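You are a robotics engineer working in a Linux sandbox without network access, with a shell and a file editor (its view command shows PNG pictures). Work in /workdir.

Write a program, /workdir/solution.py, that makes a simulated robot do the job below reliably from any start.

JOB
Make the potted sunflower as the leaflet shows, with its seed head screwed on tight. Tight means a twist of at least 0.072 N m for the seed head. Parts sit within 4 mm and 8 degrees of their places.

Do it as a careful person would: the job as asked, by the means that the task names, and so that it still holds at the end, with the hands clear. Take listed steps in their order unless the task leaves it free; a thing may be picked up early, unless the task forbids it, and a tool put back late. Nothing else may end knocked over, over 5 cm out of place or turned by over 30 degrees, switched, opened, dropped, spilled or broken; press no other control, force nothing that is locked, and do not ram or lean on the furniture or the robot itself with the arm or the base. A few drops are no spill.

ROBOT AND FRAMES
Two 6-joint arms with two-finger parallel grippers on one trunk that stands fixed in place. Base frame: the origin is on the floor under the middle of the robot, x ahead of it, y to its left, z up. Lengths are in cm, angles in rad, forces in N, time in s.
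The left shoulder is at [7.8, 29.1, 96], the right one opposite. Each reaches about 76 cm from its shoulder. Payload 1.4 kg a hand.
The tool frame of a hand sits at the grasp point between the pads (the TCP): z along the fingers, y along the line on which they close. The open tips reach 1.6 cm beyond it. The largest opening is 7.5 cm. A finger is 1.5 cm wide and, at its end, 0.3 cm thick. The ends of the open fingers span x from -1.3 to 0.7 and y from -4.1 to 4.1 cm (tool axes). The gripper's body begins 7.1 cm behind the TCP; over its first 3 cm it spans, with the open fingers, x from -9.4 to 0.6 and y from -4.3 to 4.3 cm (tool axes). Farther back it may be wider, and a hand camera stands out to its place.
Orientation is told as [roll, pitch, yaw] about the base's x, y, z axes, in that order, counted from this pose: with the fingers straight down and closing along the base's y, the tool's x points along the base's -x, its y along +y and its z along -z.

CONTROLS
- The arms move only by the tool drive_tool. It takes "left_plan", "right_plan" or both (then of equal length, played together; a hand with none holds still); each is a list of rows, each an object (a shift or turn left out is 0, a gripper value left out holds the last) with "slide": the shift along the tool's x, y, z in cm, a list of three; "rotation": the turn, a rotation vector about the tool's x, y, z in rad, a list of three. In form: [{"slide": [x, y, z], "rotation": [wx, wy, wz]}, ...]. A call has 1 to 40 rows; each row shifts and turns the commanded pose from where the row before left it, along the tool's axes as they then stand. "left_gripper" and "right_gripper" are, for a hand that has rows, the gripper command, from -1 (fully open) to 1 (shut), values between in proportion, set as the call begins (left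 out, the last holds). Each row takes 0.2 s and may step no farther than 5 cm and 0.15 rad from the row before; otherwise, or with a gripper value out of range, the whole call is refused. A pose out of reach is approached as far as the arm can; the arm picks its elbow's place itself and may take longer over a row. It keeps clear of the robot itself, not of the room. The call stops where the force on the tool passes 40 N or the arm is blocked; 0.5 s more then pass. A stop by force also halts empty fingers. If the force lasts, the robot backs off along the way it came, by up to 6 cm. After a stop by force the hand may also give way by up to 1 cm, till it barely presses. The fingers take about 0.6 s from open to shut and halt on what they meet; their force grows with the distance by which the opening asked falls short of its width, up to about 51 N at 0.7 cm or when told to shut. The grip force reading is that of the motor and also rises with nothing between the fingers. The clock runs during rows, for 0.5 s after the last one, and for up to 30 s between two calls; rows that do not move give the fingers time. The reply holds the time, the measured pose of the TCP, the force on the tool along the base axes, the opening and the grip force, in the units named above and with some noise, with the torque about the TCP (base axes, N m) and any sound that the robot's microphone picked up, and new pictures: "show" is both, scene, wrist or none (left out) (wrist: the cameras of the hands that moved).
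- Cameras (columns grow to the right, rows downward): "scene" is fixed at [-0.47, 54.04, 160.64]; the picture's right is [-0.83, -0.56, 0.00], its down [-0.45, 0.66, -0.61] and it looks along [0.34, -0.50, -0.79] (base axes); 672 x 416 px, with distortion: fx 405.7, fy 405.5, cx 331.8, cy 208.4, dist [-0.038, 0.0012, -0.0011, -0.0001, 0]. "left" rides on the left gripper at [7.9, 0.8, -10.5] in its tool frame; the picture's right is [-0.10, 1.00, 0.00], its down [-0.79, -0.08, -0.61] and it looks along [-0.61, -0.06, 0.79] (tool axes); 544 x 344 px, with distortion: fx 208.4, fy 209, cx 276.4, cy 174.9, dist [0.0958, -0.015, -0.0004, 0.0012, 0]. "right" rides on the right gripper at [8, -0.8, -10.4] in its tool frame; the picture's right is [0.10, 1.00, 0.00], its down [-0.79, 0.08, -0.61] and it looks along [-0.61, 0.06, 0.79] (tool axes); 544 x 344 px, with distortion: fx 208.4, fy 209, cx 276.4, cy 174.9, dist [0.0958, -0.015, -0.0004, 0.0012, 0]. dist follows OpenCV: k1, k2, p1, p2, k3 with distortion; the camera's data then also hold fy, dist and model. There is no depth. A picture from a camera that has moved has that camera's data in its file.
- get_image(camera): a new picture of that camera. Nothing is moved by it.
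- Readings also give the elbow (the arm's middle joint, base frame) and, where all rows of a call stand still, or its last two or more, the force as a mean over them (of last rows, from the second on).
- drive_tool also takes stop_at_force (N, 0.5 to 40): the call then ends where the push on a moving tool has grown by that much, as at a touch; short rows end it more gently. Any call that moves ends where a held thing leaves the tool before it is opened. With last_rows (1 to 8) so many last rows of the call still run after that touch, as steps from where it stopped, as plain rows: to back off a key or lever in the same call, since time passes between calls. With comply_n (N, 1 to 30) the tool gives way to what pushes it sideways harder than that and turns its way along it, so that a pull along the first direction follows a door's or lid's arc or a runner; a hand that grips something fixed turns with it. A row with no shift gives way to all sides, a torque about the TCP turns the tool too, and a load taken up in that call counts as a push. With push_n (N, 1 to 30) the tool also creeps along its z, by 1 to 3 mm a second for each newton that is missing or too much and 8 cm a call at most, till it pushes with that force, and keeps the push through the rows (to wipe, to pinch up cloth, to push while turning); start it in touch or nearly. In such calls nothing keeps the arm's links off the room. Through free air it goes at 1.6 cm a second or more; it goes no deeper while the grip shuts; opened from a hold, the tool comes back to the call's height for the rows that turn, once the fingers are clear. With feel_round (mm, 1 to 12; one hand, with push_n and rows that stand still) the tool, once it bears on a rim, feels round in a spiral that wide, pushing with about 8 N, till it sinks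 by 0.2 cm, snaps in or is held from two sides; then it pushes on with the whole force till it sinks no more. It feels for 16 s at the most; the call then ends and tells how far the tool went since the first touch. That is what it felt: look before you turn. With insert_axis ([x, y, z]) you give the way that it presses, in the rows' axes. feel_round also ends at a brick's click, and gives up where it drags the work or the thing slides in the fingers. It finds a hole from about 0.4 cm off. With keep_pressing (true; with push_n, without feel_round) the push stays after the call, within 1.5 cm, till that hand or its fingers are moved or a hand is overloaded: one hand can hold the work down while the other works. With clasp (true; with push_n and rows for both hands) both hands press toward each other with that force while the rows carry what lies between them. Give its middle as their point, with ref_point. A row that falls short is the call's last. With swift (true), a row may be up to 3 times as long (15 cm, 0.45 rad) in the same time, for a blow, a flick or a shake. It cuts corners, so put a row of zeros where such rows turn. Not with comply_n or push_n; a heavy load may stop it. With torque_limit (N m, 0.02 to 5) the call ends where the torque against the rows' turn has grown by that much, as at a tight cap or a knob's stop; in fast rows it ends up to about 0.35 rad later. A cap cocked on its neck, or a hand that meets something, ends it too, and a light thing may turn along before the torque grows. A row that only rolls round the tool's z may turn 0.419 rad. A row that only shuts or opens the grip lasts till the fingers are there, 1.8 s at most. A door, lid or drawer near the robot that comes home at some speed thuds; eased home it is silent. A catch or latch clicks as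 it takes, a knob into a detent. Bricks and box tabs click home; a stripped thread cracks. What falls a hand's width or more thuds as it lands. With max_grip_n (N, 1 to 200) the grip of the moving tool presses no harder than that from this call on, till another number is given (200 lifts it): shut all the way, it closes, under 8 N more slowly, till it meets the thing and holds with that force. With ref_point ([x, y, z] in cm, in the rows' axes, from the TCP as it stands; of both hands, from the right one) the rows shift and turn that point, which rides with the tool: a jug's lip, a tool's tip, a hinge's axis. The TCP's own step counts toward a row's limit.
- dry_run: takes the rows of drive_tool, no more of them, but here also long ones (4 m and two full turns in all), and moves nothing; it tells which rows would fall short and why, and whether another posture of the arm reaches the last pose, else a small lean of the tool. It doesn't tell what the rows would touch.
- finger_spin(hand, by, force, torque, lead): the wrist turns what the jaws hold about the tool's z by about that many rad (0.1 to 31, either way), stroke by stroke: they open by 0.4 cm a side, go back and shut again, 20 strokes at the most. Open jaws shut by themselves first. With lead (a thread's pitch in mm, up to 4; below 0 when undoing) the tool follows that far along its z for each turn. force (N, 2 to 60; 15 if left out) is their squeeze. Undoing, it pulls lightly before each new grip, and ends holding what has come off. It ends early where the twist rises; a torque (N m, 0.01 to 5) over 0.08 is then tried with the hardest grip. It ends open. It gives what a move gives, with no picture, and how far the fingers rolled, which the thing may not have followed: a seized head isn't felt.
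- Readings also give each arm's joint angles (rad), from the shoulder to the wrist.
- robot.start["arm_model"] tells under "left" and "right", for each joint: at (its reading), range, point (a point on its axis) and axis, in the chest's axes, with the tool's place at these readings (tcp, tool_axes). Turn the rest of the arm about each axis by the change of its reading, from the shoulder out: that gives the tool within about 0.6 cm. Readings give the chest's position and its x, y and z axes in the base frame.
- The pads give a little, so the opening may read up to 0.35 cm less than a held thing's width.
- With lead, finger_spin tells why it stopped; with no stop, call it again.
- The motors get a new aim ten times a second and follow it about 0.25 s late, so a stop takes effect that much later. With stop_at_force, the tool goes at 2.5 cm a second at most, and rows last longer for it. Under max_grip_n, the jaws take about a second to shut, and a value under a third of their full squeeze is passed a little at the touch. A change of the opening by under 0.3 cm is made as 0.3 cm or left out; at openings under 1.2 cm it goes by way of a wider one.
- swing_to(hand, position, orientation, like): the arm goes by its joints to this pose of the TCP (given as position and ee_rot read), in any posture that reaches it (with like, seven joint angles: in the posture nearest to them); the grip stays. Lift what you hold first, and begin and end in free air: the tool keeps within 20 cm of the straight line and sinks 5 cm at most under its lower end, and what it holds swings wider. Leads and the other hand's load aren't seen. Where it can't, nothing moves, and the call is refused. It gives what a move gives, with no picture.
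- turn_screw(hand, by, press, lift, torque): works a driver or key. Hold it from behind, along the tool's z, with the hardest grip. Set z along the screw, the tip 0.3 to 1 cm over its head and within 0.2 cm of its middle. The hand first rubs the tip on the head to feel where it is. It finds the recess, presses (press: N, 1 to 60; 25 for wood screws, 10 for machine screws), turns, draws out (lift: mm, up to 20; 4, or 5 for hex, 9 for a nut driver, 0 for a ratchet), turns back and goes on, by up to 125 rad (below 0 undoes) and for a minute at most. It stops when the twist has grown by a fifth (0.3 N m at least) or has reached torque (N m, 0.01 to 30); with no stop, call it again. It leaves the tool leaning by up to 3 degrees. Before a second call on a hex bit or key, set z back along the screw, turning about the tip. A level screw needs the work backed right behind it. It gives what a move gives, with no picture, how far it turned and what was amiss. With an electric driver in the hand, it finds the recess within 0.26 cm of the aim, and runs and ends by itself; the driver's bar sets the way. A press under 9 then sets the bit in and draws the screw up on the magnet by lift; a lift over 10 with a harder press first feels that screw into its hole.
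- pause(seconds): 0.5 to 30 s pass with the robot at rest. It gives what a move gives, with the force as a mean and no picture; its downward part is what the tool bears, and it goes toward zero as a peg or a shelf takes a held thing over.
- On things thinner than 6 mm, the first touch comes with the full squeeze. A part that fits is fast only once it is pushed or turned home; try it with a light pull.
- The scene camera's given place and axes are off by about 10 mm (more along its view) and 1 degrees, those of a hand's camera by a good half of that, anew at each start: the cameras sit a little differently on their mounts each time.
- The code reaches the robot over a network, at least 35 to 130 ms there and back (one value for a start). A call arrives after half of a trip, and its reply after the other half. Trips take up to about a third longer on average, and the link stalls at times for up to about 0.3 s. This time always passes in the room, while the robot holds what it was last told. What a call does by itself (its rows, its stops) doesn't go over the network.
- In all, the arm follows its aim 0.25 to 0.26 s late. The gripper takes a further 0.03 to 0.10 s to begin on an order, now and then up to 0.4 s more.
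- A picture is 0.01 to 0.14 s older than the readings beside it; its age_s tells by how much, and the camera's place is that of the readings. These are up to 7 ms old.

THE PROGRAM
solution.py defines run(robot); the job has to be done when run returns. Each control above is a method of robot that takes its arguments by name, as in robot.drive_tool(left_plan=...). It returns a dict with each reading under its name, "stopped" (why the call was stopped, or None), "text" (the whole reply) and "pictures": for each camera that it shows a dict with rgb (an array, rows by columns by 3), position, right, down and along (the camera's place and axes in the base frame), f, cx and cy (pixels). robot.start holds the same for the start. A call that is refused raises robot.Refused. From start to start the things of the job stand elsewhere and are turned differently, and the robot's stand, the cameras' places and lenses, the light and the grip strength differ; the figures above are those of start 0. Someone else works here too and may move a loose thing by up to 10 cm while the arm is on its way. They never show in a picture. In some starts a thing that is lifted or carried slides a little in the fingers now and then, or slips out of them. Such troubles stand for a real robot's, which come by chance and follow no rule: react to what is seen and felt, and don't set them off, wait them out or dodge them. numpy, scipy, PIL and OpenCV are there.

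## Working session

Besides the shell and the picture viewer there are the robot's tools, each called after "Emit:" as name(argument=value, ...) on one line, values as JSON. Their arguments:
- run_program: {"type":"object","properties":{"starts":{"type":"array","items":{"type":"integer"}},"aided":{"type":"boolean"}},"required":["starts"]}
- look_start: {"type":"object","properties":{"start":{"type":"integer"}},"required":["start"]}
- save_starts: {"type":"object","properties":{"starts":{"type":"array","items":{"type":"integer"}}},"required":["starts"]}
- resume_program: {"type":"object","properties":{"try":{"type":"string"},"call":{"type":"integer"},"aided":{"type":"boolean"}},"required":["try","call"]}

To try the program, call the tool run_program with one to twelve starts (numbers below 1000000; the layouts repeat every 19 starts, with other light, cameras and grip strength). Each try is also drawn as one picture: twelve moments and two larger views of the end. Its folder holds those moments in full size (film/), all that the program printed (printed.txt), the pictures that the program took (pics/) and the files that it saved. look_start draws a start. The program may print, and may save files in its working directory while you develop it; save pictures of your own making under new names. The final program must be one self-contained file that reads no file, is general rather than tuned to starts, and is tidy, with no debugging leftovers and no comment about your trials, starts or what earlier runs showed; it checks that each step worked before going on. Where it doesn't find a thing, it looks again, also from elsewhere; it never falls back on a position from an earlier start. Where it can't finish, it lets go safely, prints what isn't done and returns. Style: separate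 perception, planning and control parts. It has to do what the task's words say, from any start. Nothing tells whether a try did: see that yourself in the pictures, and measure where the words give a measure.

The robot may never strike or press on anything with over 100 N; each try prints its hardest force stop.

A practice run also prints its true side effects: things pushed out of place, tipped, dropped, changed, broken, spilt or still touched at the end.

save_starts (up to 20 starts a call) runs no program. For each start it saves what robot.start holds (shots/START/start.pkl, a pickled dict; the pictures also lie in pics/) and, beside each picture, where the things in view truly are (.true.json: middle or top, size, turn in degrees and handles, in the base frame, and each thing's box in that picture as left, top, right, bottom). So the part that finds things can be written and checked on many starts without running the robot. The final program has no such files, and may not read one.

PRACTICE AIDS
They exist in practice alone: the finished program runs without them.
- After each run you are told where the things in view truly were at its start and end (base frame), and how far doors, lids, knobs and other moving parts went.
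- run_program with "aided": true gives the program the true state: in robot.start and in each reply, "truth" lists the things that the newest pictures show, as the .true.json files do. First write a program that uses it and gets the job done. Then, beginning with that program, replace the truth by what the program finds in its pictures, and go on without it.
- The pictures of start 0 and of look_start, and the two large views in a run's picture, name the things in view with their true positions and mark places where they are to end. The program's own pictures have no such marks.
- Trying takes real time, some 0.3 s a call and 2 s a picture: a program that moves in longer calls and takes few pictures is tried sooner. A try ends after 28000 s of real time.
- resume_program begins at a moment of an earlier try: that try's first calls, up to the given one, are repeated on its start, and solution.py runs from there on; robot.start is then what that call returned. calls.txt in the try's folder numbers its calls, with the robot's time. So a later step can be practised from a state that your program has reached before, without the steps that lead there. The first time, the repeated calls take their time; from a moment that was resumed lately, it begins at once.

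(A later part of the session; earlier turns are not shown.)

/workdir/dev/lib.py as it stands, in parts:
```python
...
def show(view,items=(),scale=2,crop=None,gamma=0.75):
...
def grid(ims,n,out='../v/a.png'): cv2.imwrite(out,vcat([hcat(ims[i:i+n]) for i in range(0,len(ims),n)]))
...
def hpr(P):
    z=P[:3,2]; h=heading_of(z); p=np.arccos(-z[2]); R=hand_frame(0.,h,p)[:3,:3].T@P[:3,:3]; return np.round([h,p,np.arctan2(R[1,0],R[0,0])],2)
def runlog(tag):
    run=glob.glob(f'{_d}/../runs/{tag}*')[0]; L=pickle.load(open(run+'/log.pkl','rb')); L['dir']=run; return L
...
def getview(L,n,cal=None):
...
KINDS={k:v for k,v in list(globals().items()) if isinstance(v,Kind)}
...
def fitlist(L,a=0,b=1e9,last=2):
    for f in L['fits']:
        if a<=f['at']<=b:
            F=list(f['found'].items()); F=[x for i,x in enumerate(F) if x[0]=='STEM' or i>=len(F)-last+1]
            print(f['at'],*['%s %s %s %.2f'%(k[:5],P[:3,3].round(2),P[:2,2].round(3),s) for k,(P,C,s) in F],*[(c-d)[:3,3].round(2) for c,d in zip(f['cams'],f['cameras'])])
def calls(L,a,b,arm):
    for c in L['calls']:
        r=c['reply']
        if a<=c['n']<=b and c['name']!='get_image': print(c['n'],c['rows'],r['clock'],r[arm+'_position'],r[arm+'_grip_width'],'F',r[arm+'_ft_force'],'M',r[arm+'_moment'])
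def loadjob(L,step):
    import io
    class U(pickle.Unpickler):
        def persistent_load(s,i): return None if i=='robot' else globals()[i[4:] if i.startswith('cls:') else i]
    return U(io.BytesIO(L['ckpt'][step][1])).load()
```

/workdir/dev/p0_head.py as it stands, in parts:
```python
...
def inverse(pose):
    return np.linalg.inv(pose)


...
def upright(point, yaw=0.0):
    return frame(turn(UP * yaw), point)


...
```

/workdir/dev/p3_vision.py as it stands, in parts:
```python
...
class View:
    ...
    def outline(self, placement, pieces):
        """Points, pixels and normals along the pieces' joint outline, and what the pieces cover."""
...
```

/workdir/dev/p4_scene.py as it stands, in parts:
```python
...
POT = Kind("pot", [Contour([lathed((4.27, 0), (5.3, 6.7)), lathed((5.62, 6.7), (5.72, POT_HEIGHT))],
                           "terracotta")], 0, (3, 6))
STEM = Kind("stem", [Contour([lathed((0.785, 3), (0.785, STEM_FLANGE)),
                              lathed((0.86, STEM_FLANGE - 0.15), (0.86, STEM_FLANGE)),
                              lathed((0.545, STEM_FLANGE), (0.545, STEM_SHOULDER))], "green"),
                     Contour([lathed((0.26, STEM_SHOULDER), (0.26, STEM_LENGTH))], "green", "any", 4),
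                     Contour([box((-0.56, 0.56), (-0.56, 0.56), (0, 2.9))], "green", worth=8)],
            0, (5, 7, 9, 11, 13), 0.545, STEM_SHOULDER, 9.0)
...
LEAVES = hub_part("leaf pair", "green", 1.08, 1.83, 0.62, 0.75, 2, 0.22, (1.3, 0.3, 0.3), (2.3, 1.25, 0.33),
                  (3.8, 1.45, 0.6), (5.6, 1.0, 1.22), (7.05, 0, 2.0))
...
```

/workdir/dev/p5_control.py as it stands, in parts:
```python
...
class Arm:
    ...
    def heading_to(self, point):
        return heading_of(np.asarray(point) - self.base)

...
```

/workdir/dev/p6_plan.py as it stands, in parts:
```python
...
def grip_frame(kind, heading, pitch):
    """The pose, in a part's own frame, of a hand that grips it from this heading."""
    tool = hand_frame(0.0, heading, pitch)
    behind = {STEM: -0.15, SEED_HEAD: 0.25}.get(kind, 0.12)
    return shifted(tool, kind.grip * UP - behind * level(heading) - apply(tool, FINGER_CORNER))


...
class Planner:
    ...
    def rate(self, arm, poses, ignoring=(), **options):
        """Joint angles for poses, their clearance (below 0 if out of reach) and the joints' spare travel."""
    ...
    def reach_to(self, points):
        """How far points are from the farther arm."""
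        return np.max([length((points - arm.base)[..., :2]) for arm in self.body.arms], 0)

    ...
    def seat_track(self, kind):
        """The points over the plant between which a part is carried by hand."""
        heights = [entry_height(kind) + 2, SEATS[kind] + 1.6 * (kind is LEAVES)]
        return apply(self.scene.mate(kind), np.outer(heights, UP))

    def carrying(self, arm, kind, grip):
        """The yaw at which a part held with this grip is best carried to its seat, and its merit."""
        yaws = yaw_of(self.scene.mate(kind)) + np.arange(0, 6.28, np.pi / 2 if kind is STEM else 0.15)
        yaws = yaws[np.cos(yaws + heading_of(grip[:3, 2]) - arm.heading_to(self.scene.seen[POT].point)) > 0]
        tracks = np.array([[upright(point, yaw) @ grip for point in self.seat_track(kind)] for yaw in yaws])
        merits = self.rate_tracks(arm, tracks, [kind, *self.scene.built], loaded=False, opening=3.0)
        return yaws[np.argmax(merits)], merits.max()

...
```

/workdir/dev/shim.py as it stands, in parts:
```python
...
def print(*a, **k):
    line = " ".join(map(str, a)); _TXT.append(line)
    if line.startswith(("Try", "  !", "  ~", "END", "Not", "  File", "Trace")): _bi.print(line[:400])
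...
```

Emit:
run_program(starts=[0,1,2,3], aided=true)

```text
start 0: the program ran to its end; ended at 357 s after 130 calls; force stops 0; side effects: sun stem is still touched; picture: runs/025_start0/film.png
truly, at the start (base frame, cm): plaster-filled flower pot middle [53.8, 5.6, 79.4], turned 78.0 degrees; sunflower stem middle [49.2, -27.7, 85.6], turned -81.0 degrees; leaf pair middle [41.5, -31.4, 76.9], turned -75.0 degrees; calyx middle [46.3, 27.9, 76.4], turned -73.0 degrees; large petal ring middle [33.9, 37.6, 76.6], turned 8.0 degrees; small petal ring middle [42.6, -14.9, 76.6], turned 26.0 degrees; seed head middle [33.6, 19.8, 76.7], turned 76.0 degrees; petal board middle [40.9, 30.8, 75.7], turned -92.0 degrees; stem board middle [43.3, -19.5, 76.7], turned -81.0 degrees; glue gun plug middle [30.8, -50.0, 60.0], turned -90.0 degrees
truly, at the end (base frame, cm): plaster-filled flower pot middle [39.9, 1.6, 79.4], turned 80.0 degrees; sunflower stem middle [39.9, 1.3, 95.2], turned -11.0 degrees; leaf pair middle [41.5, -31.4, 76.9], turned -75.0 degrees; calyx middle [46.3, 27.9, 76.4], turned -73.0 degrees; large petal ring middle [33.9, 37.6, 76.6], turned 8.0 degrees; small petal ring middle [42.6, -14.9, 76.6], turned 26.0 degrees; seed head middle [33.6, 19.8, 76.7], turned 76.0 degrees; stem board middle [43.3, -19.5, 76.7], turned -81.0 degrees; petal board middle [40.9, 30.8, 75.7], turned -92.0 degrees; sunflower leaflet middle [74.4, 5.7, 87.0], turned -89.0 degrees
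Trying again: the plant, or what is held, is not where it should be.
Trying again: the plant, or what is held, is not where it should be.
Trying again: the plant, or what is held, is not where it should be.
Trying again: the plant, or what is held, is not where it should be.
Trying again: the plant, or what is held, is not where it should be.
Trying again: the plant, or what is held, is not where it should be.
END <run_path>.Trouble: it kept going wrong with the stem ['olution.py", line 1985, in run', 'on.py", line 1903, in <lambda>', 'ion.py", line 1900, in persist']
END ['step 0 done: call 16 clock [18.2] cpu 8'] []

start 1: the program ran to its end; ended at 479 s after 243 calls; force stops 0; side effects: none; picture: runs/025_start1/film.png
truly, at the start (base frame, cm): plaster-filled flower pot middle [55.5, 7.5, 79.4], turned 14.0 degrees; sunflower stem middle [54.0, -25.0, 85.6], turned -87.0 degrees; leaf pair middle [39.2, -27.2, 76.7], turned -59.0 degrees; calyx middle [37.2, 34.0, 76.2], turned 30.0 degrees; large petal ring middle [50.3, 32.1, 76.7], turned 103.0 degrees; small petal ring middle [53.9, -18.3, 76.6], turned 0.0 degrees; seed head middle [37.2, 18.7, 76.6], turned -43.0 degrees; glue gun plug middle [35.8, -50.0, 60.0], turned -90.0 degrees; petal board middle [47.2, 30.5, 75.7], turned -90.0 degrees; stem board middle [49.1, -16.3, 76.7], turned -87.0 degrees
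truly, at the end (base frame, cm): plaster-filled flower pot middle [43.5, 4.8, 79.4], turned 12.0 degrees; sunflower stem middle [43.4, 4.7, 90.4], turned -78.0 degrees; leaf pair middle [43.2, -13.4, 76.9], turned 2.0 degrees; calyx middle [37.2, 34.0, 76.2], turned 30.0 degrees; large petal ring middle [50.3, 32.1, 76.7], turned 103.0 degrees; small petal ring middle [53.9, -18.3, 76.6], turned 0.0 degrees; seed head middle [37.2, 18.7, 76.6], turned -43.0 degrees; stem board middle [49.1, -16.3, 76.7], turned -87.0 degrees; petal board middle [47.2, 30.5, 75.7], turned -90.0 degrees; sunflower leaflet middle [81.1, 5.4, 87.0], turned -91.0 degrees
Trying again: the plant, or what is held, is not where it should be.
Trying again: the right arm has no room where it is needed.
Trying again: a pose is out of the right arm's reach.
Trying again: the right arm has no room where it is needed.
Trying again: the right arm has no room where it is needed.
Trying again: the right arm has no room where it is needed.
  ! 243 stopped in row 16 (right hand): the held thing left the tool; the commanded pose is now the measured one []
Trying again: a part slipped out of the right hand.
END <run_path>.Trouble: it kept going wrong with the leaf pair ['olution.py", line 1985, in run', 'on.py", line 1903, in <lambda>', 'ion.py", line 1900, in persist']
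END ['step 1 done: call 157 clock [259.0] cpu 10'] []

start 2: the program ran to its end; ended at 402 s after 160 calls; force stops 0; side effects: sun stem is still touched; picture: runs/025_start2/film.png
truly, at the start (base frame, cm): plaster-filled flower pot middle [42.7, -10.3, 79.4], turned -105.0 degrees; sunflower stem middle [37.7, -43.9, 85.6], turned -102.0 degrees; leaf pair middle [27.6, -27.8, 76.9], turned 61.0 degrees; calyx middle [37.1, 10.6, 76.4], turned -87.0 degrees; large petal ring middle [34.5, 30.5, 76.6], turned -123.0 degrees; small petal ring middle [42.2, -36.3, 76.6], turned 1.0 degrees; seed head middle [27.9, 3.7, 76.4], turned -139.0 degrees; petal board middle [32.2, 18.9, 75.7], turned -87.0 degrees; stem board middle [35.1, -34.2, 76.7], turned -102.0 degrees; sunflower leaflet middle [63.3, -9.9, 87.0], turned -86.0 degrees; green floral tape roll middle [51.0, 29.5, 75.6], turned -90.0 degrees
truly, at the end (base frame, cm): plaster-filled flower pot middle [34.5, -6.3, 79.4], turned -105.0 degrees; sunflower stem middle [34.0, -6.4, 95.3], turned -53.0 degrees; leaf pair middle [27.6, -27.8, 76.9], turned 61.0 degrees; large petal ring middle [34.5, 30.5, 76.6], turned -123.0 degrees; small petal ring middle [42.3, -36.3, 76.6], turned 1.0 degrees; seed head middle [27.9, 3.7, 76.4], turned -139.0 degrees; petal board middle [32.2, 18.9, 75.7], turned -87.0 degrees; sunflower leaflet middle [63.3, -9.9, 87.0], turned -86.0 degrees; green floral tape roll middle [51.0, 29.5, 75.6], turned -90.0 degrees; stem board middle [35.1, -34.2, 76.7], turned -102.0 degrees; pink pipe cleaner flower middle [60.8, 13.0, 76.9], turned -84.0 degrees; yellow pipe cleaner flower middle [60.4, 23.1, 76.9], turned -86.0 degrees; spare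 glue stick middle [47.5, 42.0, 75.3], turned -86.0 degrees; pliers middle [54.8, 39.8, 75.8], turned -80.0 degrees; bud vase middle [82.5, 16.5, 82.5], turned -90.0 degrees
Trying again: the plant, or what is held, is not where it should be.
Trying again: the plant, or what is held, is not where it should be.
Trying again: the plant, or what is held, is not where it should be.
Trying again: the plant, or what is held, is not where it should be.
Trying again: the plant, or what is held, is not where it should be.
Trying again: the plant, or what is held, is not where it should be.
END <run_path>.Trouble: it kept going wrong with the stem ['olution.py", line 1985, in run', 'on.py", line 1903, in <lambda>', 'ion.py", line 1900, in persist']
END ['step 0 done: call 16 clock [19.0] cpu 8'] []

start 3: the program ran to its end; ended at 853 s after 470 calls; force stops 0; side effects: sun heart is still touched; picture: runs/025_start3/film.png
truly, at the start (base frame, cm): plaster-filled flower pot middle [50.0, -3.7, 79.4], turned 121.0 degrees; sunflower stem middle [48.1, -41.5, 85.6], turned -100.0 degrees; leaf pair middle [38.6, -22.7, 76.9], turned -123.0 degrees; calyx middle [48.7, 16.0, 76.4], turned -82.0 degrees; large petal ring middle [35.3, 31.3, 76.6], turned -159.0 degrees; small petal ring middle [52.9, -28.2, 76.6], turned 168.0 degrees; seed head middle [35.2, 17.4, 76.7], turned 108.0 degrees; stem board middle [45.3, -31.8, 76.7], turned -100.0 degrees; petal board middle [43.1, 23.8, 75.7], turned -82.0 degrees; spare glue stick middle [57.5, 47.0, 75.3], turned -86.0 degrees; glue gun plug middle [30.8, -60.0, 60.0], turned -90.0 degrees
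truly, at the end (base frame, cm): plaster-filled flower pot middle [40.8, -0.6, 79.4], turned 122.0 degrees; sunflower stem middle [34.3, -6.2, 91.7], turned -81.0 degrees; leaf pair middle [34.3, -6.3, 91.5], turned -116.0 degrees; calyx middle [33.3, -4.5, 96.6], turned -140.0 degrees; large petal ring middle [33.1, -4.0, 97.9], turned 132.0 degrees; small petal ring middle [32.8, -3.5, 99.3], turned 168.0 degrees; seed head middle [32.5, -2.9, 101.1], turned 71.0 degrees; sunflower leaflet middle [74.1, -5.2, 87.0], turned -84.0 degrees; stem board middle [45.3, -31.8, 76.7], turned -100.0 degrees; petal board middle [43.2, 23.8, 75.7], turned -82.0 degrees
Trying again: the plant, or what is held, is not where it should be.
Trying again: the small petal ring is not where it was.
Trying again: the plant, or what is held, is not where it should be.
Trying again: the plant, or what is held, is not where it should be.
Trying again: the plant, or what is held, is not where it should be.
Trying again: the plant, or what is held, is not where it should be.
Trying again: the plant, or what is held, is not where it should be.
Trying again: the plant, or what is held, is not where it should be.
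END <run_path>.Trouble: it kept going wrong with the seed head ['olution.py", line 1985, in run', 'on.py", line 1903, in <lambda>', 'ion.py", line 1900, in persist']
END ['step 5 done: call 341 clock [565.9] cpu 7'] []
```

```bash
cd /workdir/runs; for s in 0 2; do echo == $s; cut -c1-170 025_start$s/out.txt | head -60; done
```

```text
== 0
step 0 done: call 16 clock [18.2] cpu 8
pinch [(array([ 4. ,  7.7, -0.3]), array([43.  ,  6.06, 78.27])), (array([ 4.8, -5.2,  0.2]), array([42.99, -3.17, 78.25]))]
pull to [39.31  1.46 75.  ]
take stem right 0.8
  pick 2 [ 0.11 -0.03  0.03] [-1.5  0.9 -0.7]
  corner [-0.08  0.01  9.08] 0.98
  wide 45 0.0 0.0
Trying again: the plant, or what is held, is not where it should be.
  wide 62 0.0 0.0
Trying again: the plant, or what is held, is not where it should be.
  wide 79 0.0 0.0
Trying again: the plant, or what is held, is not where it should be.
  wide 96 0.0 0.0
Trying again: the plant, or what is held, is not where it should be.
  wide 113 0.0 0.0
Trying again: the plant, or what is held, is not where it should be.
  wide 130 0.0 0.0
Trying again: the plant, or what is held, is not where it should be.
Traceback (most recent call last):
  File "solution.py", line 1985, in run
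    t = _time.process_time(); step()
                              ~~~~^^
  File "solution.py", line 1903, in <lambda>
    return ([self.survey] + [lambda kind=kind: self.persist(self.add, kind) for kind in SEATS]
                                               ~~~~~~~~~~~~^^^^^^^^^^^^^^^^
  File "solution.py", line 1900, in persist
    raise Trouble(f"it kept going wrong with the {kind.name}")
<run_path>.Trouble: it kept going wrong with the stem

END <run_path>.Trouble: it kept going wrong with the stem ['olution.py", line 1985, in run', 'on.py", line 1903, in <lambda>', 'ion.py", line 1900, in persist']
== 2
step 0 done: call 16 clock [19.0] cpu 8
pinch [(array([4.5, 7.7, 0. ]), array([37.13, -1.98, 78.05])), (array([  3.7, -11.2,  -0.3]), array([ 37.15, -11.03,  78.23]))]
pull to [33.99 -6.63 75.  ]
take stem right 0.8
  pick 2 [-0.11 -0.03  0.03] [-1.   1.   0.1]
  corner [-0.29  0.01  9.27] 0.99
  wide 45 0.48 0.47
foot [np.float64(0.79), np.float64(0.77), np.float64(0.71), np.float64(0.74), np.float64(0.76), np.float64(0.79)] [np.float64(-0.1), np.float64(0.38), np.float64(0.49), n
  wide 47 0.45 0.45
line 47 [0.92 0.84] 2.6 [ 0.01 -0.02  0.01]
  wide 50 0.39 0.4
Trying again: the plant, or what is held, is not where it should be.
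foot [np.float64(0.65), np.float64(0.74), np.float64(0.78), np.float64(0.78), np.float64(0.63), np.float64(0.65)] [np.float64(-0.01), np.float64(0.24), np.float64(0.65), 
  wide 72 0.29 0.28
Trying again: the plant, or what is held, is not where it should be.
  wide 89 0.45 0.53
foot [np.float64(0.6), np.float64(0.5), np.float64(0.65), np.float64(0.67), np.float64(0.71), np.float64(0.66)] [np.float64(-0.07), np.float64(0.25), np.float64(0.6), np.
  wide 91 0.48 0.54
line 91 [1.05 0.73] 2.39 [ 0.01 -0.01 -0.03]
  wide 94 0.44 0.25
line 94 [-0.   -0.33] 1.12 [-0.   -0.01 -0.01]
  wide 99 0.44 0.48
line 99 [ 0.04 -0.05] 1.04 [ 0.01 -0.01 -0.01]
dip 2.500000000000001 [ 0.11 -0.02  2.5 ] [-2.  -1.5  6.2]
  wide 106 0.4 0.4
line 106 [-0.11  0.04] 0.62 [ 0.04 -0.05  0.08]
  wide 109 0.3 0.17
Trying again: the plant, or what is held, is not where it should be.
  wide 126 0.25 0.21
Trying again: the plant, or what is held, is not where it should be.
  wide 143 0.17 0.18
Trying again: the plant, or what is held, is not where it should be.
  wide 160 0.34 0.33
Trying again: the plant, or what is held, is not where it should be.
Traceback (most recent call last):
  File "solution.py", line 1985, in run
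    t = _time.process_time(); step()
                              ~~~~^^
  File "solution.py", line 1903, in <lambda>
    return ([self.survey] + [lambda kind=kind: self.persist(self.add, kind) for kind in SEATS]
                                               ~~~~~~~~~~~~^^^^^^^^^^^^^^^^
  File "solution.py", line 1900, in persist
    raise Trouble(f"it kept going wrong with the {kind.name}")
<run_path>.Trouble: it kept going wrong with the stem

END <run_path>.Trouble: it kept going wrong with the stem ['olution.py", line 1985, in run', 'on.py", line 1903, in <lambda>', 'ion.py", line 1900, in persist']
```

```bash
cd /workdir/runs; cut -c1-170 025_start3/out.txt | grep -v "^line" | head -120
```

```text
step 0 done: call 16 clock [17.7] cpu 8
pinch [(array([ 4.2,  5.5, -1. ]), array([43.34,  4.14, 78.28])), (array([ 4.9, -8.4, -0.4]), array([43.71, -5.25, 78.57]))]
pull to [40.17 -0.51 75.  ]
take stem right 0.8
  pick 2 [-0.05 -0.06 -0.11] [-1.9  0.   0.5]
  corner [-0.48  0.03  9.07] 0.99
  wide 45 0.52 0.55
foot [np.float64(0.79), np.float64(0.75), np.float64(0.28), np.float64(0.28), np.float64(0.54), np.float64(0.56)] [np.float64(-0.1), np.float64(-0.02), np.float64(0.48), 
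  wide 47 0.43 0.42
  wide 50 0.45 0.46
  wide 53 0.46 0.47
  wide 59 0.46 0.44
dip 2.500000000000001 [ 0.04 -0.02  2.1 ] [-2.  -2.9  3.5]
  wide 67 0.28 0.3
Trying again: the plant, or what is held, is not where it should be.
check stem 0.12 0.005
step 1 done: call 89 clock [186.4] cpu 7
take leaf pair right 0.5
  pick 3 [-0.04 -0.03 -0.17] [-0.4  0.   1.1]
  corner [0.06 0.01 0.57] 2.11
dip 19.6 [-0.17 -0.   18.9 ] [-0.6  0.4  0. ]
dip 14.5 [-0.06 -0.05 13.69] [-0.1  0.6  0.3]
check leaf pair 0.49 0.05
step 2 done: call 133 clock [252.7] cpu 3
take calyx left 0.5
  pick 2 [-0.04  0.03  0.16] [-2.4  0.5  3.3]
  corner [ 0.2  -0.04  0.67] 2.21
dip 19.6 [ 0.03 -0.28 18.38] [-1.5  1.4 -1.5]
check calyx 0.06 0.016
step 3 done: call 192 clock [334.7] cpu 4
take large petal ring left 0.5
  pick 4 [-0.02 -0.1   0.13] [-0.5 -0.6  2.1]
  corner [ 0.26 -0.03  0.84] 2.39
dip 19.6 [-0.02 -0.   18.21] [-0.6  1.  -0.2]
check large petal ring 0.05 0.006
step 4 done: call 250 clock [416.6] cpu 4
take small petal ring right 0.5
Trying again: the small petal ring is not where it was.
take small petal ring right 0.5
  pick 5 [ 0.04 -0.11  0.25] [-1.1  0.9  2.5]
  corner [-0.    0.03  0.96] 2.34
dip 19.6 [-0.05 -0.03 18.38] [-1.7 -1.1 -1.5]
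check small petal ring -0.04 0.013
step 5 done: call 341 clock [565.9] cpu 7
take seed head left 0.5
  pick 3 [-0.1  -0.07  0.27] [-2.   0.8  4.8]
  corner [ 0.09 -0.03  0.49] 3.8
  wide 397 0.07 0.62
  wide 400 0.08 0.37
Trying again: the plant, or what is held, is not where it should be.
  wide 414 0.01 0.04
Trying again: the plant, or what is held, is not where it should be.
  wide 428 0.02 0.03
Trying again: the plant, or what is held, is not where it should be.
  wide 442 0.01 0.03
Trying again: the plant, or what is held, is not where it should be.
  wide 456 0.03 0.04
Trying again: the plant, or what is held, is not where it should be.
  wide 470 0.02 0.04
Trying again: the plant, or what is held, is not where it should be.
Traceback (most recent call last):
  File "solution.py", line 1985, in run
    t = _time.process_time(); step()
                              ~~~~^^
  File "solution.py", line 1903, in <lambda>
    return ([self.survey] + [lambda kind=kind: self.persist(self.add, kind) for kind in SEATS]
                                               ~~~~~~~~~~~~^^^^^^^^^^^^^^^^
  File "solution.py", line 1900, in persist
    raise Trouble(f"it kept going wrong with the {kind.name}")
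<run_path>.Trouble: it kept going wrong with the seed head

END <run_path>.Trouble: it kept going wrong with the seed head ['olution.py", line 1985, in run', 'on.py", line 1903, in <lambda>', 'ion.py", line 1900, in persist']
```

```bash
cd /workdir/dev; cat > t.py <<'E'
from lib import *
for tag in ('025_start0','025_start2','025_start3'):
    L=runlog(tag)
    for f in L['fits']:
        if f['at'] in (45,47,50,67,109): print(tag,f['at'],f['per'])
ims=[]
for tag,at in (('025_start0',45),('025_start2',50),('025_start3',67)):
    L=runlog(tag); f=[f for f in L['fits'] if f['at']==at][0]
    for n,cam in zip(f['views'],f['cams']):
        v=getview(L,n); it=[]
        for (k,(P,C,s)),col in zip(f['found'].items(),((255,255,0),(255,0,255))):
            for c in KINDS[k].contours: it.append((v.outline(inverse(cam)@P,c.pieces)[1],col))
        ims.append(show(v,it,1.3))
grid(ims,2)
E
python3 t.py
```

```text
025_start0 45 {'POT_HOLE': [(18, 19), (0, 0)], 'STEM': [(50, 60), (69, 89)]}
025_start0 45 {'POT_HOLE': [(19, 20), (0, 0)], 'STEM': [(51, 60), (68, 90)]}
025_start0 109 {'POT': [(152, 170)]}
025_start0 109 {'POT_HOLE': [(28, 28)]}
025_start0 109 {'POT_HOLE': [(10, 28)]}
025_start0 109 {'POT_HOLE': [(10, 28)]}
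025_start0 109 {'POT_HOLE': [(28, 28)]}
025_start2 45 {'POT_HOLE': [(16, 18), (12, 13)], 'STEM': [(36, 44), (78, 89)]}
025_start2 45 {'POT_HOLE': [(16, 18), (12, 13)], 'STEM': [(35, 44), (78, 89)]}
025_start2 45 {'STEM_FOOT': [(26, 33), (41, 51)]}
025_start2 45 {'STEM_FOOT': [(27, 33), (37, 51)]}
025_start2 45 {'STEM_FOOT': [(25, 32), (34, 51)]}
025_start2 45 {'STEM_FOOT': [(25, 32), (36, 51)]}
025_start2 45 {'STEM_FOOT': [(26, 33), (38, 51)]}
025_start2 45 {'STEM_FOOT': [(26, 33), (40, 51)]}
025_start2 47 {'POT_HOLE': [(17, 19), (11, 13)], 'STEM': [(35, 44), (77, 88)]}
025_start2 47 {'POT_HOLE': [(16, 19), (11, 13)], 'STEM': [(35, 44), (77, 88)]}
025_start2 50 {'POT_HOLE': [(17, 19), (10, 17)], 'STEM': [(50, 58), (79, 88)]}
025_start2 50 {'POT_HOLE': [(17, 19), (10, 17)], 'STEM': [(49, 57), (80, 89)]}
025_start2 67 {'POT_HOLE': [(20, 21), (15, 24)], 'STEM': [(31, 38), (77, 88)]}
025_start2 67 {'STEM_FOOT': [(20, 40), (39, 51)]}
025_start2 67 {'STEM_FOOT': [(31, 39), (36, 51)]}
025_start2 67 {'STEM_FOOT': [(31, 38), (38, 51)]}
025_start2 67 {'STEM_FOOT': [(31, 38), (38, 51)]}
025_start2 67 {'STEM_FOOT': [(19, 40), (38, 51)]}
025_start2 67 {'STEM_FOOT': [(20, 40), (39, 51)]}
025_start2 109 {'POT_HOLE': [(10, 18), (8, 18)], 'STEM': [(44, 60), (77, 90)]}
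025_start2 109 {'POT_HOLE': [(9, 18), (4, 18)], 'STEM': [(44, 60), (78, 91)]}
025_start3 45 {'POT_HOLE': [(15, 18), (13, 20)], 'STEM': [(51, 61), (73, 83)]}
025_start3 45 {'POT_HOLE': [(16, 18), (14, 21)], 'STEM': [(54, 63), (73, 83)]}
025_start3 45 {'STEM_FOOT': [(27, 34), (39, 49)]}
025_start3 45 {'STEM_FOOT': [(25, 34), (37, 49)]}
025_start3 45 {'STEM_FOOT': [(15, 36), (9, 50)]}
025_start3 45 {'STEM_FOOT': [(15, 36), (9, 50)]}
025_start3 45 {'STEM_FOOT': [(26, 34), (20, 50)]}
025_start3 45 {'STEM_FOOT': [(26, 34), (21, 50)]}
025_start3 47 {'POT_HOLE': [(15, 18), (11, 20)], 'STEM': [(52, 60), (70, 83)]}
025_start3 47 {'POT_HOLE': [(16, 18), (10, 20)], 'STEM': [(53, 60), (70, 83)]}
025_start3 50 {'POT_HOLE': [(15, 18), (11, 23)], 'STEM': [(49, 62), (71, 83)]}
025_start3 50 {'POT_HOLE': [(16, 18), (11, 23)], 'STEM': [(49, 62), (70, 83)]}
025_start3 67 {'POT_HOLE': [(7, 18), (19, 30)], 'STEM': [(52, 60), (75, 85)]}
025_start3 67 {'POT_HOLE': [(7, 18), (21, 30)], 'STEM': [(41, 59), (57, 71)]}
```

View /workdir/v/a.png

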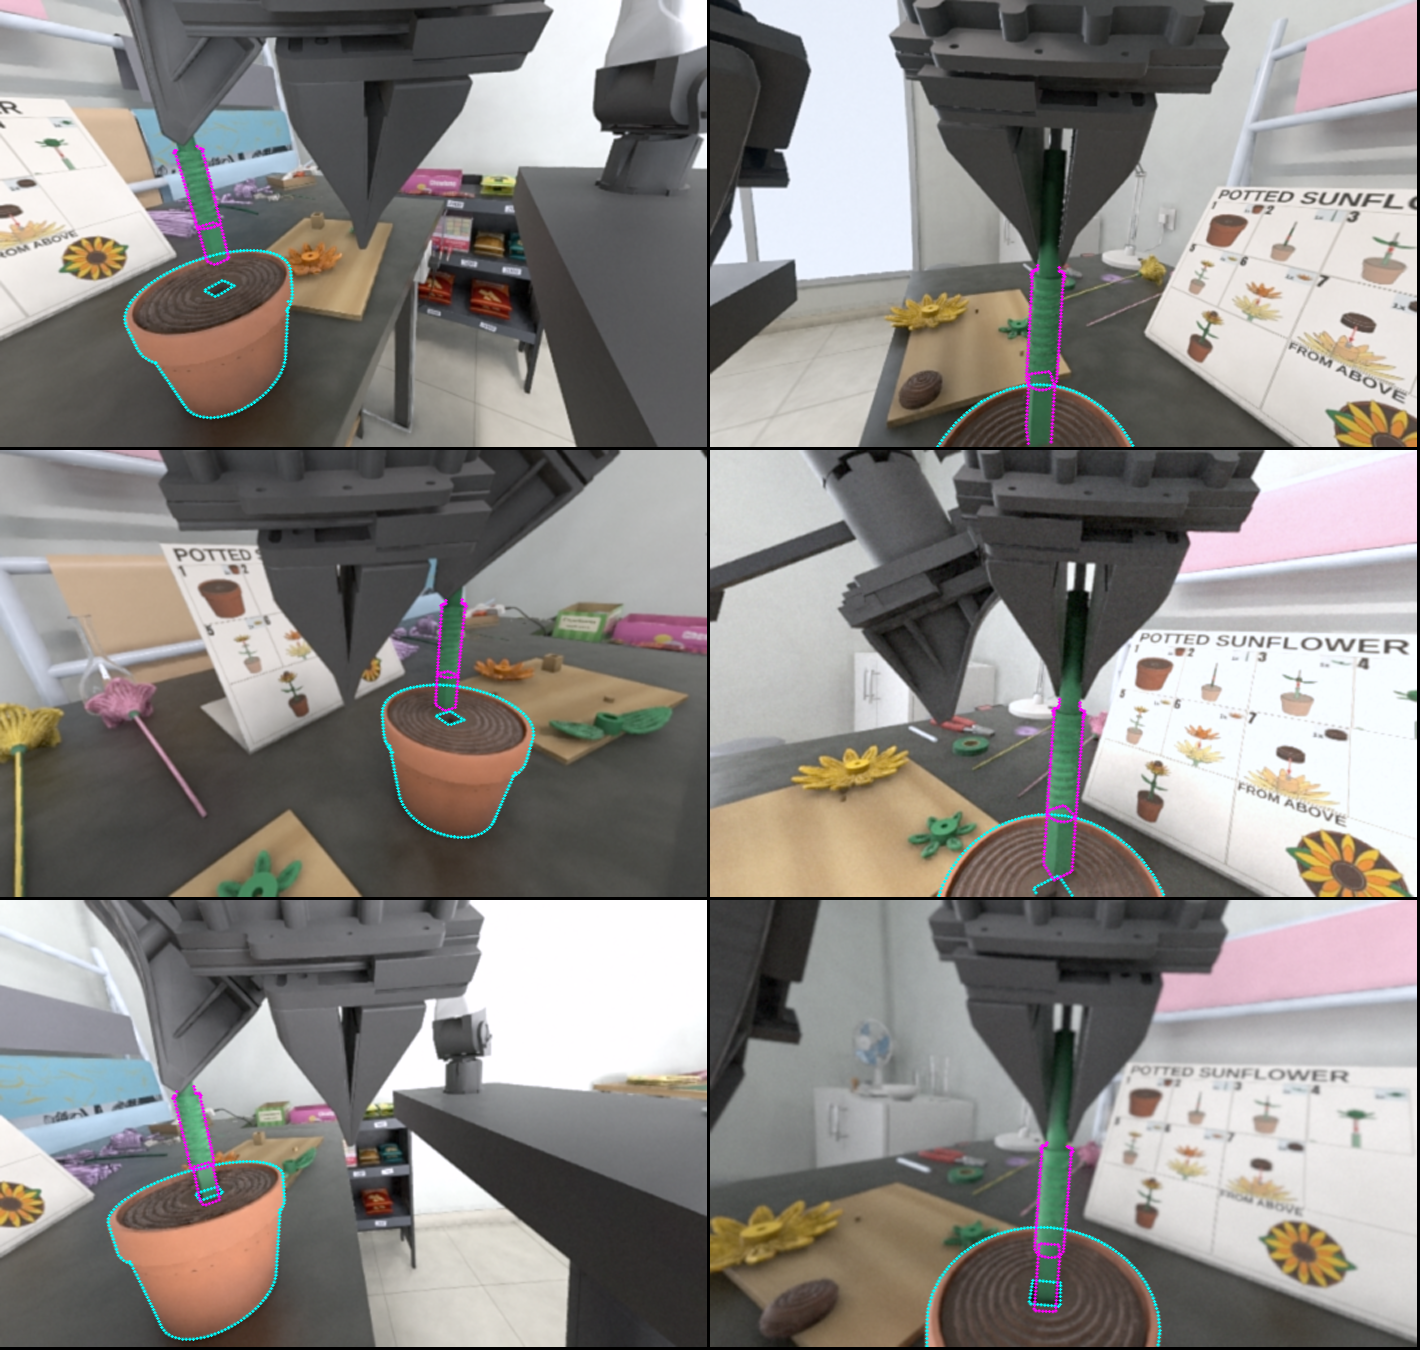

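```bash
cd /workdir/dev; tail -32 ../runs/025_start3/out.txt | head -22 | cut -c1-150;  cat > t.py <<'E'
from lib import *
L=runlog('025_start3')
calls(L,380,400,'left'); calls(L,390,400,'right')
for v in L['views']:
    if 385<v['n']<416: print(v['n'],v['arm'],[(k[:9],t['centre'],t['call']) for k,t in v['truth'].items() if k in ('sunflower stem','plaster-filled flower pot','seed head')])
ims=[]
for at in (397,400):
    f=[f for f in L['fits'] if f['at']==at][0]
    for n,cam in zip(f['views'],f['cams']):
        v=getview(L,n); ims.append(show(v,[],1.3))
grid(ims,2)
E
python3 t.py; sed -n '/step 1/,$p' ../runs/025_start1/out.txt | cut -c1-150 | head -30
```

```text
line 372 [-0.17 -0.13] 0.26 [-0.02 -0.    0.  ]
line 376 [-0.16 -0.15] 0.33 [-0.02 -0.01  0.  ]
line 384 [0.04 0.07] 0.53 [-0.01 -0.01  0.  ]
line 387 [0.03 0.07] 0.53 [-0.01 -0.01  0.  ]
line 390 [0.03 0.12] 0.6 [-0.03 -0.06  0.  ]
line 393 [ 0.05 -0.1 ] -0.52 [-0.03  0.03 -0.  ]
  wide 397 0.07 0.62
line 397 [ 0.04 -0.12] -0.36 [ 0.02  0.03 -0.  ]
  wide 400 0.08 0.37
Trying again: the plant, or what is held, is not where it should be.
  wide 414 0.01 0.04
Trying again: the plant, or what is held, is not where it should be.
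  wide 428 0.02 0.03
Trying again: the plant, or what is held, is not where it should be.
  wide 442 0.01 0.03
Trying again: the plant, or what is held, is not where it should be.
  wide 456 0.03 0.04
Trying again: the plant, or what is held, is not where it should be.
  wide 470 0.02 0.04
Trying again: the plant, or what is held, is not where it should be.
Traceback (most recent call last):
  File "solution.py", line 1985, in run
380 3 614.2 [40.45, -1.57, 103.48] 3.8 F [-0.8, 0.9, -1.2] M [0.01, 0.02, 0.0]
381 3 615.4 [40.42, -1.61, 103.47] 3.8 F [-0.6, 0.3, -1.3] M [-0.01, 0.02, -0.01]
382 3 616.6 [40.55, -1.66, 103.5] 3.8 F [0.5, -0.3, -0.8] M [-0.01, 0.03, -0.02]
385 3 618.4 [40.58, -1.61, 103.51] 3.8 F [-2.0, 0.9, -1.2] M [0.0, 0.0, 0.01]
388 3 620.4 [40.61, -1.57, 103.51] 3.8 F [-0.7, -0.4, -0.2] M [-0.03, -0.02, 0.03]
391 4 622.5 [40.21, -1.17, 102.92] 3.8 F [1.5, -2.0, 0.7] M [0.07, 0.08, 0.01]
394 6 625.0 [40.16, -0.91, 103.59] 3.8 F [0.9, -0.2, -1.1] M [0.09, 0.11, 0.02]
395 2 626.0 [40.09, -0.86, 103.86] 3.8 F [0.3, -0.8, -0.9] M [0.06, 0.08, 0.02]
398 5 634.5 [39.92, -0.65, 104.77] 3.8 F [1.2, -1.3, -1.1] M [0.08, 0.06, 0.01]
391 4 622.5 [40.01, -10.5, 99.64] 0.0 F [-0.3, 0.0, 0.3] M [-0.01, 0.05, 0.0]
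394 6 625.0 [40.0, -10.51, 99.62] 0.0 F [-0.7, -0.5, 0.0] M [0.01, 0.02, 0.03]
395 2 626.0 [40.0, -10.51, 99.61] 0.0 F [0.5, -1.2, -0.4] M [-0.01, 0.04, 0.01]
398 5 634.5 [39.97, -10.52, 99.52] 0.0 F [0.1, -0.7, 0.9] M [-0.04, 0.04, 0.0]
386 left [('plaster-f', [40.8, -0.6, 79.4], 386), ('sunflower', [40.8, -0.6, 90.4], 386), ('seed head', [40.8, -0.7, 101.6], 386)]
387 right [('plaster-f', [40.8, -0.6, 79.4], 387), ('sunflower', [40.8, -0.6, 90.4], 387), ('seed head', [40.8, -0.7, 101.6], 387)]
389 left [('plaster-f', [40.8, -0.6, 79.4], 389), ('sunflower', [40.8, -0.6, 90.4], 389), ('seed head', [40.8, -0.7, 101.6], 389)]
390 right [('plaster-f', [40.8, -0.6, 79.4], 390), ('sunflower', [40.8, -0.6, 90.4], 390), ('seed head', [40.8, -0.7, 101.6], 390)]
392 left [('plaster-f', [40.8, -0.6, 79.4], 392), ('sunflower', [40.7, -0.4, 90.7], 392), ('seed head', [40.5, -0.1, 100.8], 392)]
393 right [('plaster-f', [40.8, -0.6, 79.4], 393), ('sunflower', [40.7, -0.4, 90.7], 393), ('seed head', [40.5, -0.1, 100.8], 393)]
396 left [('plaster-f', [40.8, -0.6, 79.4], 396), ('sunflower', [40.6, -0.3, 91.6], 396), ('seed head', [40.4, 0.1, 101.7], 396)]
397 right [('plaster-f', [40.8, -0.6, 79.4], 397), ('sunflower', [40.6, -0.3, 91.6], 397), ('seed head', [40.3, 0.1, 101.7], 397)]
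399 left [('plaster-f', [40.8, -0.6, 79.4], 399), ('sunflower', [40.5, -0.2, 92.5], 399), ('seed head', [40.2, 0.2, 102.6], 399)]
400 right [('plaster-f', [40.8, -0.6, 79.4], 400), ('sunflower', [40.5, -0.2, 92.5], 400), ('seed head', [40.2, 0.2, 102.6], 400)]
405 right [('plaster-f', [40.8, -0.6, 79.4], 405), ('sunflower', [24.2, 32.9, 90.8], 405), ('seed head', [25.7, 32.8, 100.8], 405)]
407 right [('plaster-f', [40.8, -0.6, 79.4], 407), ('sunflower', [24.1, 32.9, 90.8], 407), ('seed head', [25.7, 32.9, 100.8], 407)]
409 right [('plaster-f', [40.8, -0.6, 79.4], 409), ('sunflower', [24.1, 32.9, 90.8], 409), ('seed head', [25.6, 32.9, 100.8], 409)]
413 left [('plaster-f', [40.8, -0.6, 79.4], 413), ('sunflower', [34.8, -6.5, 92.2], 413), ('seed head', [32.8, -3.1, 101.5], 413)]
414 right [('plaster-f', [40.8, -0.6, 79.4], 414), ('sunflower', [34.8, -6.5, 92.2], 414), ('seed head', [32.8, -3.1, 101.5], 414)]
step 1 done: call 157 clock [259.0] cpu 10
take leaf pair right 0.6
line 160 [1.79 0.37] 3.88 [-0.02  0.   -0.02]
line 162 [-0.1  -0.05] 1.19 [ 0.02 -0.    0.01]
  pick 2 [ 0.2  -0.23  0.21] [-0.3  0.5  2.7]
  corner [-0.08  0.03  0.85] 2.0
Trying again: the right arm has no room where it is needed.
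line 186 [0.05 0.35] 2.02 [ 0.03 -0.02  0.  ]
  wide 189 0.39 0.88
line 189 [0.49 0.35] 0.31 [-0.    0.04  0.  ]
Trying again: a pose is out of the right arm's reach.
Trying again: the right arm has no room where it is needed.
Trying again: the right arm has no room where it is needed.
Trying again: the right arm has no room where it is needed.
  ! 243 stopped in row 16 (right hand): the held thing left the tool; the commanded pose is now the measured one []
Trying again: a part slipped out of the right hand.
Traceback (most recent call last):
  File "solution.py", line 1985, in run
    t = _time.process_time(); step()
                              ~~~~^^
  File "solution.py", line 1903, in <lambda>
    return ([self.survey] + [lambda kind=kind: self.persist(self.add, kind) for kind in SEATS]
                                               ~~~~~~~~~~~~^^^^^^^^^^^^^^^^
  File "solution.py", line 1900, in persist
    raise Trouble(f"it kept going wrong with the {kind.name}")
<run_path>.Trouble: it kept going wrong with the leaf pair

END <run_path>.Trouble: it kept going wrong with the leaf pair ['olution.py", line 1985, in run', 'on.py", line 1903, in <lambda>', 'ion.py", line 190
```

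View /workdir/v/a.png

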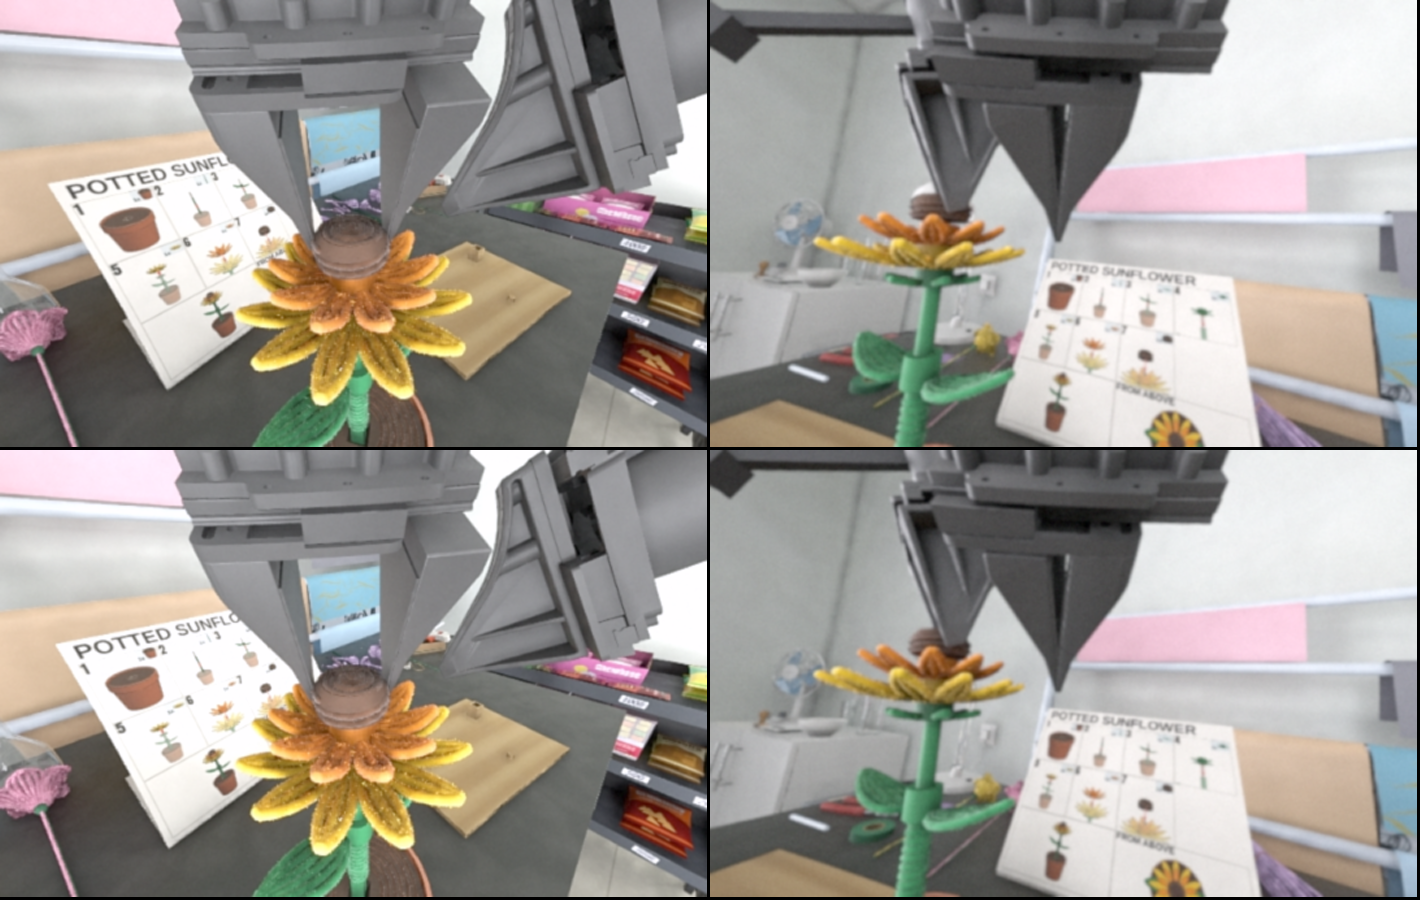

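```bash
cd /workdir/dev; grep -n "pinch\|pull" ../runs/025_start1/out.txt; cat > t.py <<'E'
from lib import *
L=runlog('025_start3')
fitlist(L,366,393)
L=runlog('025_start1')
job=loadjob(L,2); pl=job.planner; sc=job.scene; arm=job.body.right
print(pl.reach_to(sc.seen[POT].point), sc.seen[POT].point, [a.base for a in job.body.arms])
for pitch in (0.4,0.5,0.6,0.7,0.8,0.9):
    g=grip_frame(LEAVES,0.,pitch); print(pitch,pl.carrying(arm,LEAVES,g))
    p=pl.seat_track(LEAVES)[0]; yaw=arm.heading_to(p)
    q,room,spare=pl.rate(arm,np.array([upright(p+[0,0,dz],yaw)@g for dz in (0,-1,-2)]),[LEAVES,STEM],loaded=False); print(q,room,spare)
print(arm.chain.low,arm.chain.high)
v=[v for v in L['views'] if v['held']][-1]; print(v['n'],hpr(inverse(v['held']['right'][1])),inverse(v['held']['right'][1]))
E
python3 t.py
```

```text
2:pinch [(array([ 3.9,  5.8, -0.1]), array([45.95,  9.74, 78.09])), (array([ 4.7, -4.3, -0.5]), array([46.11,  0.27, 78.63]))]
3:pull to [42.37  4.84 75.  ]
369 STEM [40.56 -0.47 80.61] [0.013 0.006] 0.87 SEED_ [ 40.85  -0.14 101.41] [-0.     0.002] 0.64 [ 0.06  0.09 -0.03] [-0.03 -0.01 -0.03]
372 STEM [40.54 -0.47 80.6 ] [0.013 0.005] 0.83 SEED_ [ 40.95  -0.22 100.46] [ 0.016 -0.014] 0.80 [ 0.  0. -0.] [-0.    0.04 -0.01]
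376 STEM [40.56 -0.49 80.61] [0.012 0.006] 0.79 SEED_ [ 40.94  -0.2  100.53] [ 0.02  -0.012] 0.73 [-0.01  0.04 -0.04] [-0.04 -0.03  0.01]
384 STEM [40.55 -0.45 80.6 ] [0.013 0.004] 0.82 SEED_ [ 40.73  -0.4  100.73] [ 0.027 -0.006] 0.73 [-0.04 -0.09  0.05] [-0.01  0.03  0.  ]
387 STEM [40.56 -0.44 80.6 ] [0.013 0.004] 0.81 SEED_ [ 40.74  -0.4  100.73] [ 0.022 -0.007] 0.73 [-0.04 -0.03 -0.  ] [-0.01 -0.01  0.  ]
390 STEM [40.57 -0.44 80.6 ] [0.013 0.004] 0.82 SEED_ [ 40.75  -0.43 100.8 ] [ 0.074 -0.027] 0.75 [-0.03 -0.02 -0.01] [-0.02 -0.01 -0.01]
393 STEM [40.55 -0.41 80.64] [0.002 0.024] 0.92 SEED_ [40.57  0.12 99.71] [-0.029 -0.003] 0.85 [-0.04 -0.04 -0.27] [-0.05 -0.12 -0.18]
51.11723640263685 [43.127  5.126 75.   ] [array([ 6.  , 29.99, 91.9 ]), array([  6.  , -30.01,  91.9 ])]
0.4 (np.float64(1.900919180130614), np.float64(-inf))
[[0.737 1.234 0.285 1.492 1.588 0.047]
 [0.738 1.221 0.285 1.492 1.589 0.048]
 [0.738 1.219 0.285 1.492 1.589 0.048]] [-9. -9. -9.] [-0.001 -0.001 -0.001]
0.5 (np.float64(1.900919180130614), np.float64(-inf))
[[0.736 1.114 0.285 1.491 1.586 0.049]
 [0.737 1.021 0.285 1.49  1.587 0.049]
 [0.737 1.023 0.285 1.49  1.587 0.05 ]] [-9. -9. -9.] [0. 0. 0.]
0.6 (np.float64(7.000919180130614), np.float64(2.015675683978454))
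[[0.736 0.751 0.557 1.297 1.585 0.051]
 [0.736 0.708 0.678 1.22  1.585 0.051]
 [0.736 0.678 0.771 1.156 1.585 0.052]] [17.375 17.904 17.662] [0.194 0.271 0.335]
0.7 (np.float64(7.000919180130614), np.float64(2.067008856364519))
[[0.735 0.554 0.938 1.013 1.583 0.054]
 [0.735 0.539 1.003 0.963 1.583 0.054]
 [0.736 0.527 1.063 0.915 1.583 0.054]] [19.56  18.661 17.661] [0.478 0.528 0.575]
0.8 (np.float64(7.000919180130614), np.float64(2.0879654677611876))
[[0.734 0.428 1.183 0.793 1.582 0.056]
 [0.735 0.42  1.234 0.749 1.582 0.057]
 [0.735 0.415 1.282 0.707 1.582 0.057]] [19.649 18.649 17.65 ] [0.698 0.741 0.784]
0.9 (np.float64(7.000919180130614), np.float64(2.1070263981394843))
[[0.734 0.33  1.382 0.592 1.581 0.059]
 [0.734 0.327 1.426 0.551 1.581 0.059]
 [0.734 0.326 1.467 0.511 1.581 0.06 ]] [19.629 18.629 17.629] [0.899 0.94  0.98 ]
[-2.583 -1.536  0.035 -1.536  0.035 -2.059] [3.019 2.059 3.054 1.536 3.107 2.059]
240 [-2.7   0.56  0.05] [[ 0.786  0.391 -0.479 -0.135]
 [ 0.319 -0.92  -0.228  0.005]
 [-0.53   0.026 -0.847  3.317]
 [ 0.     0.     0.     1.   ]]
```

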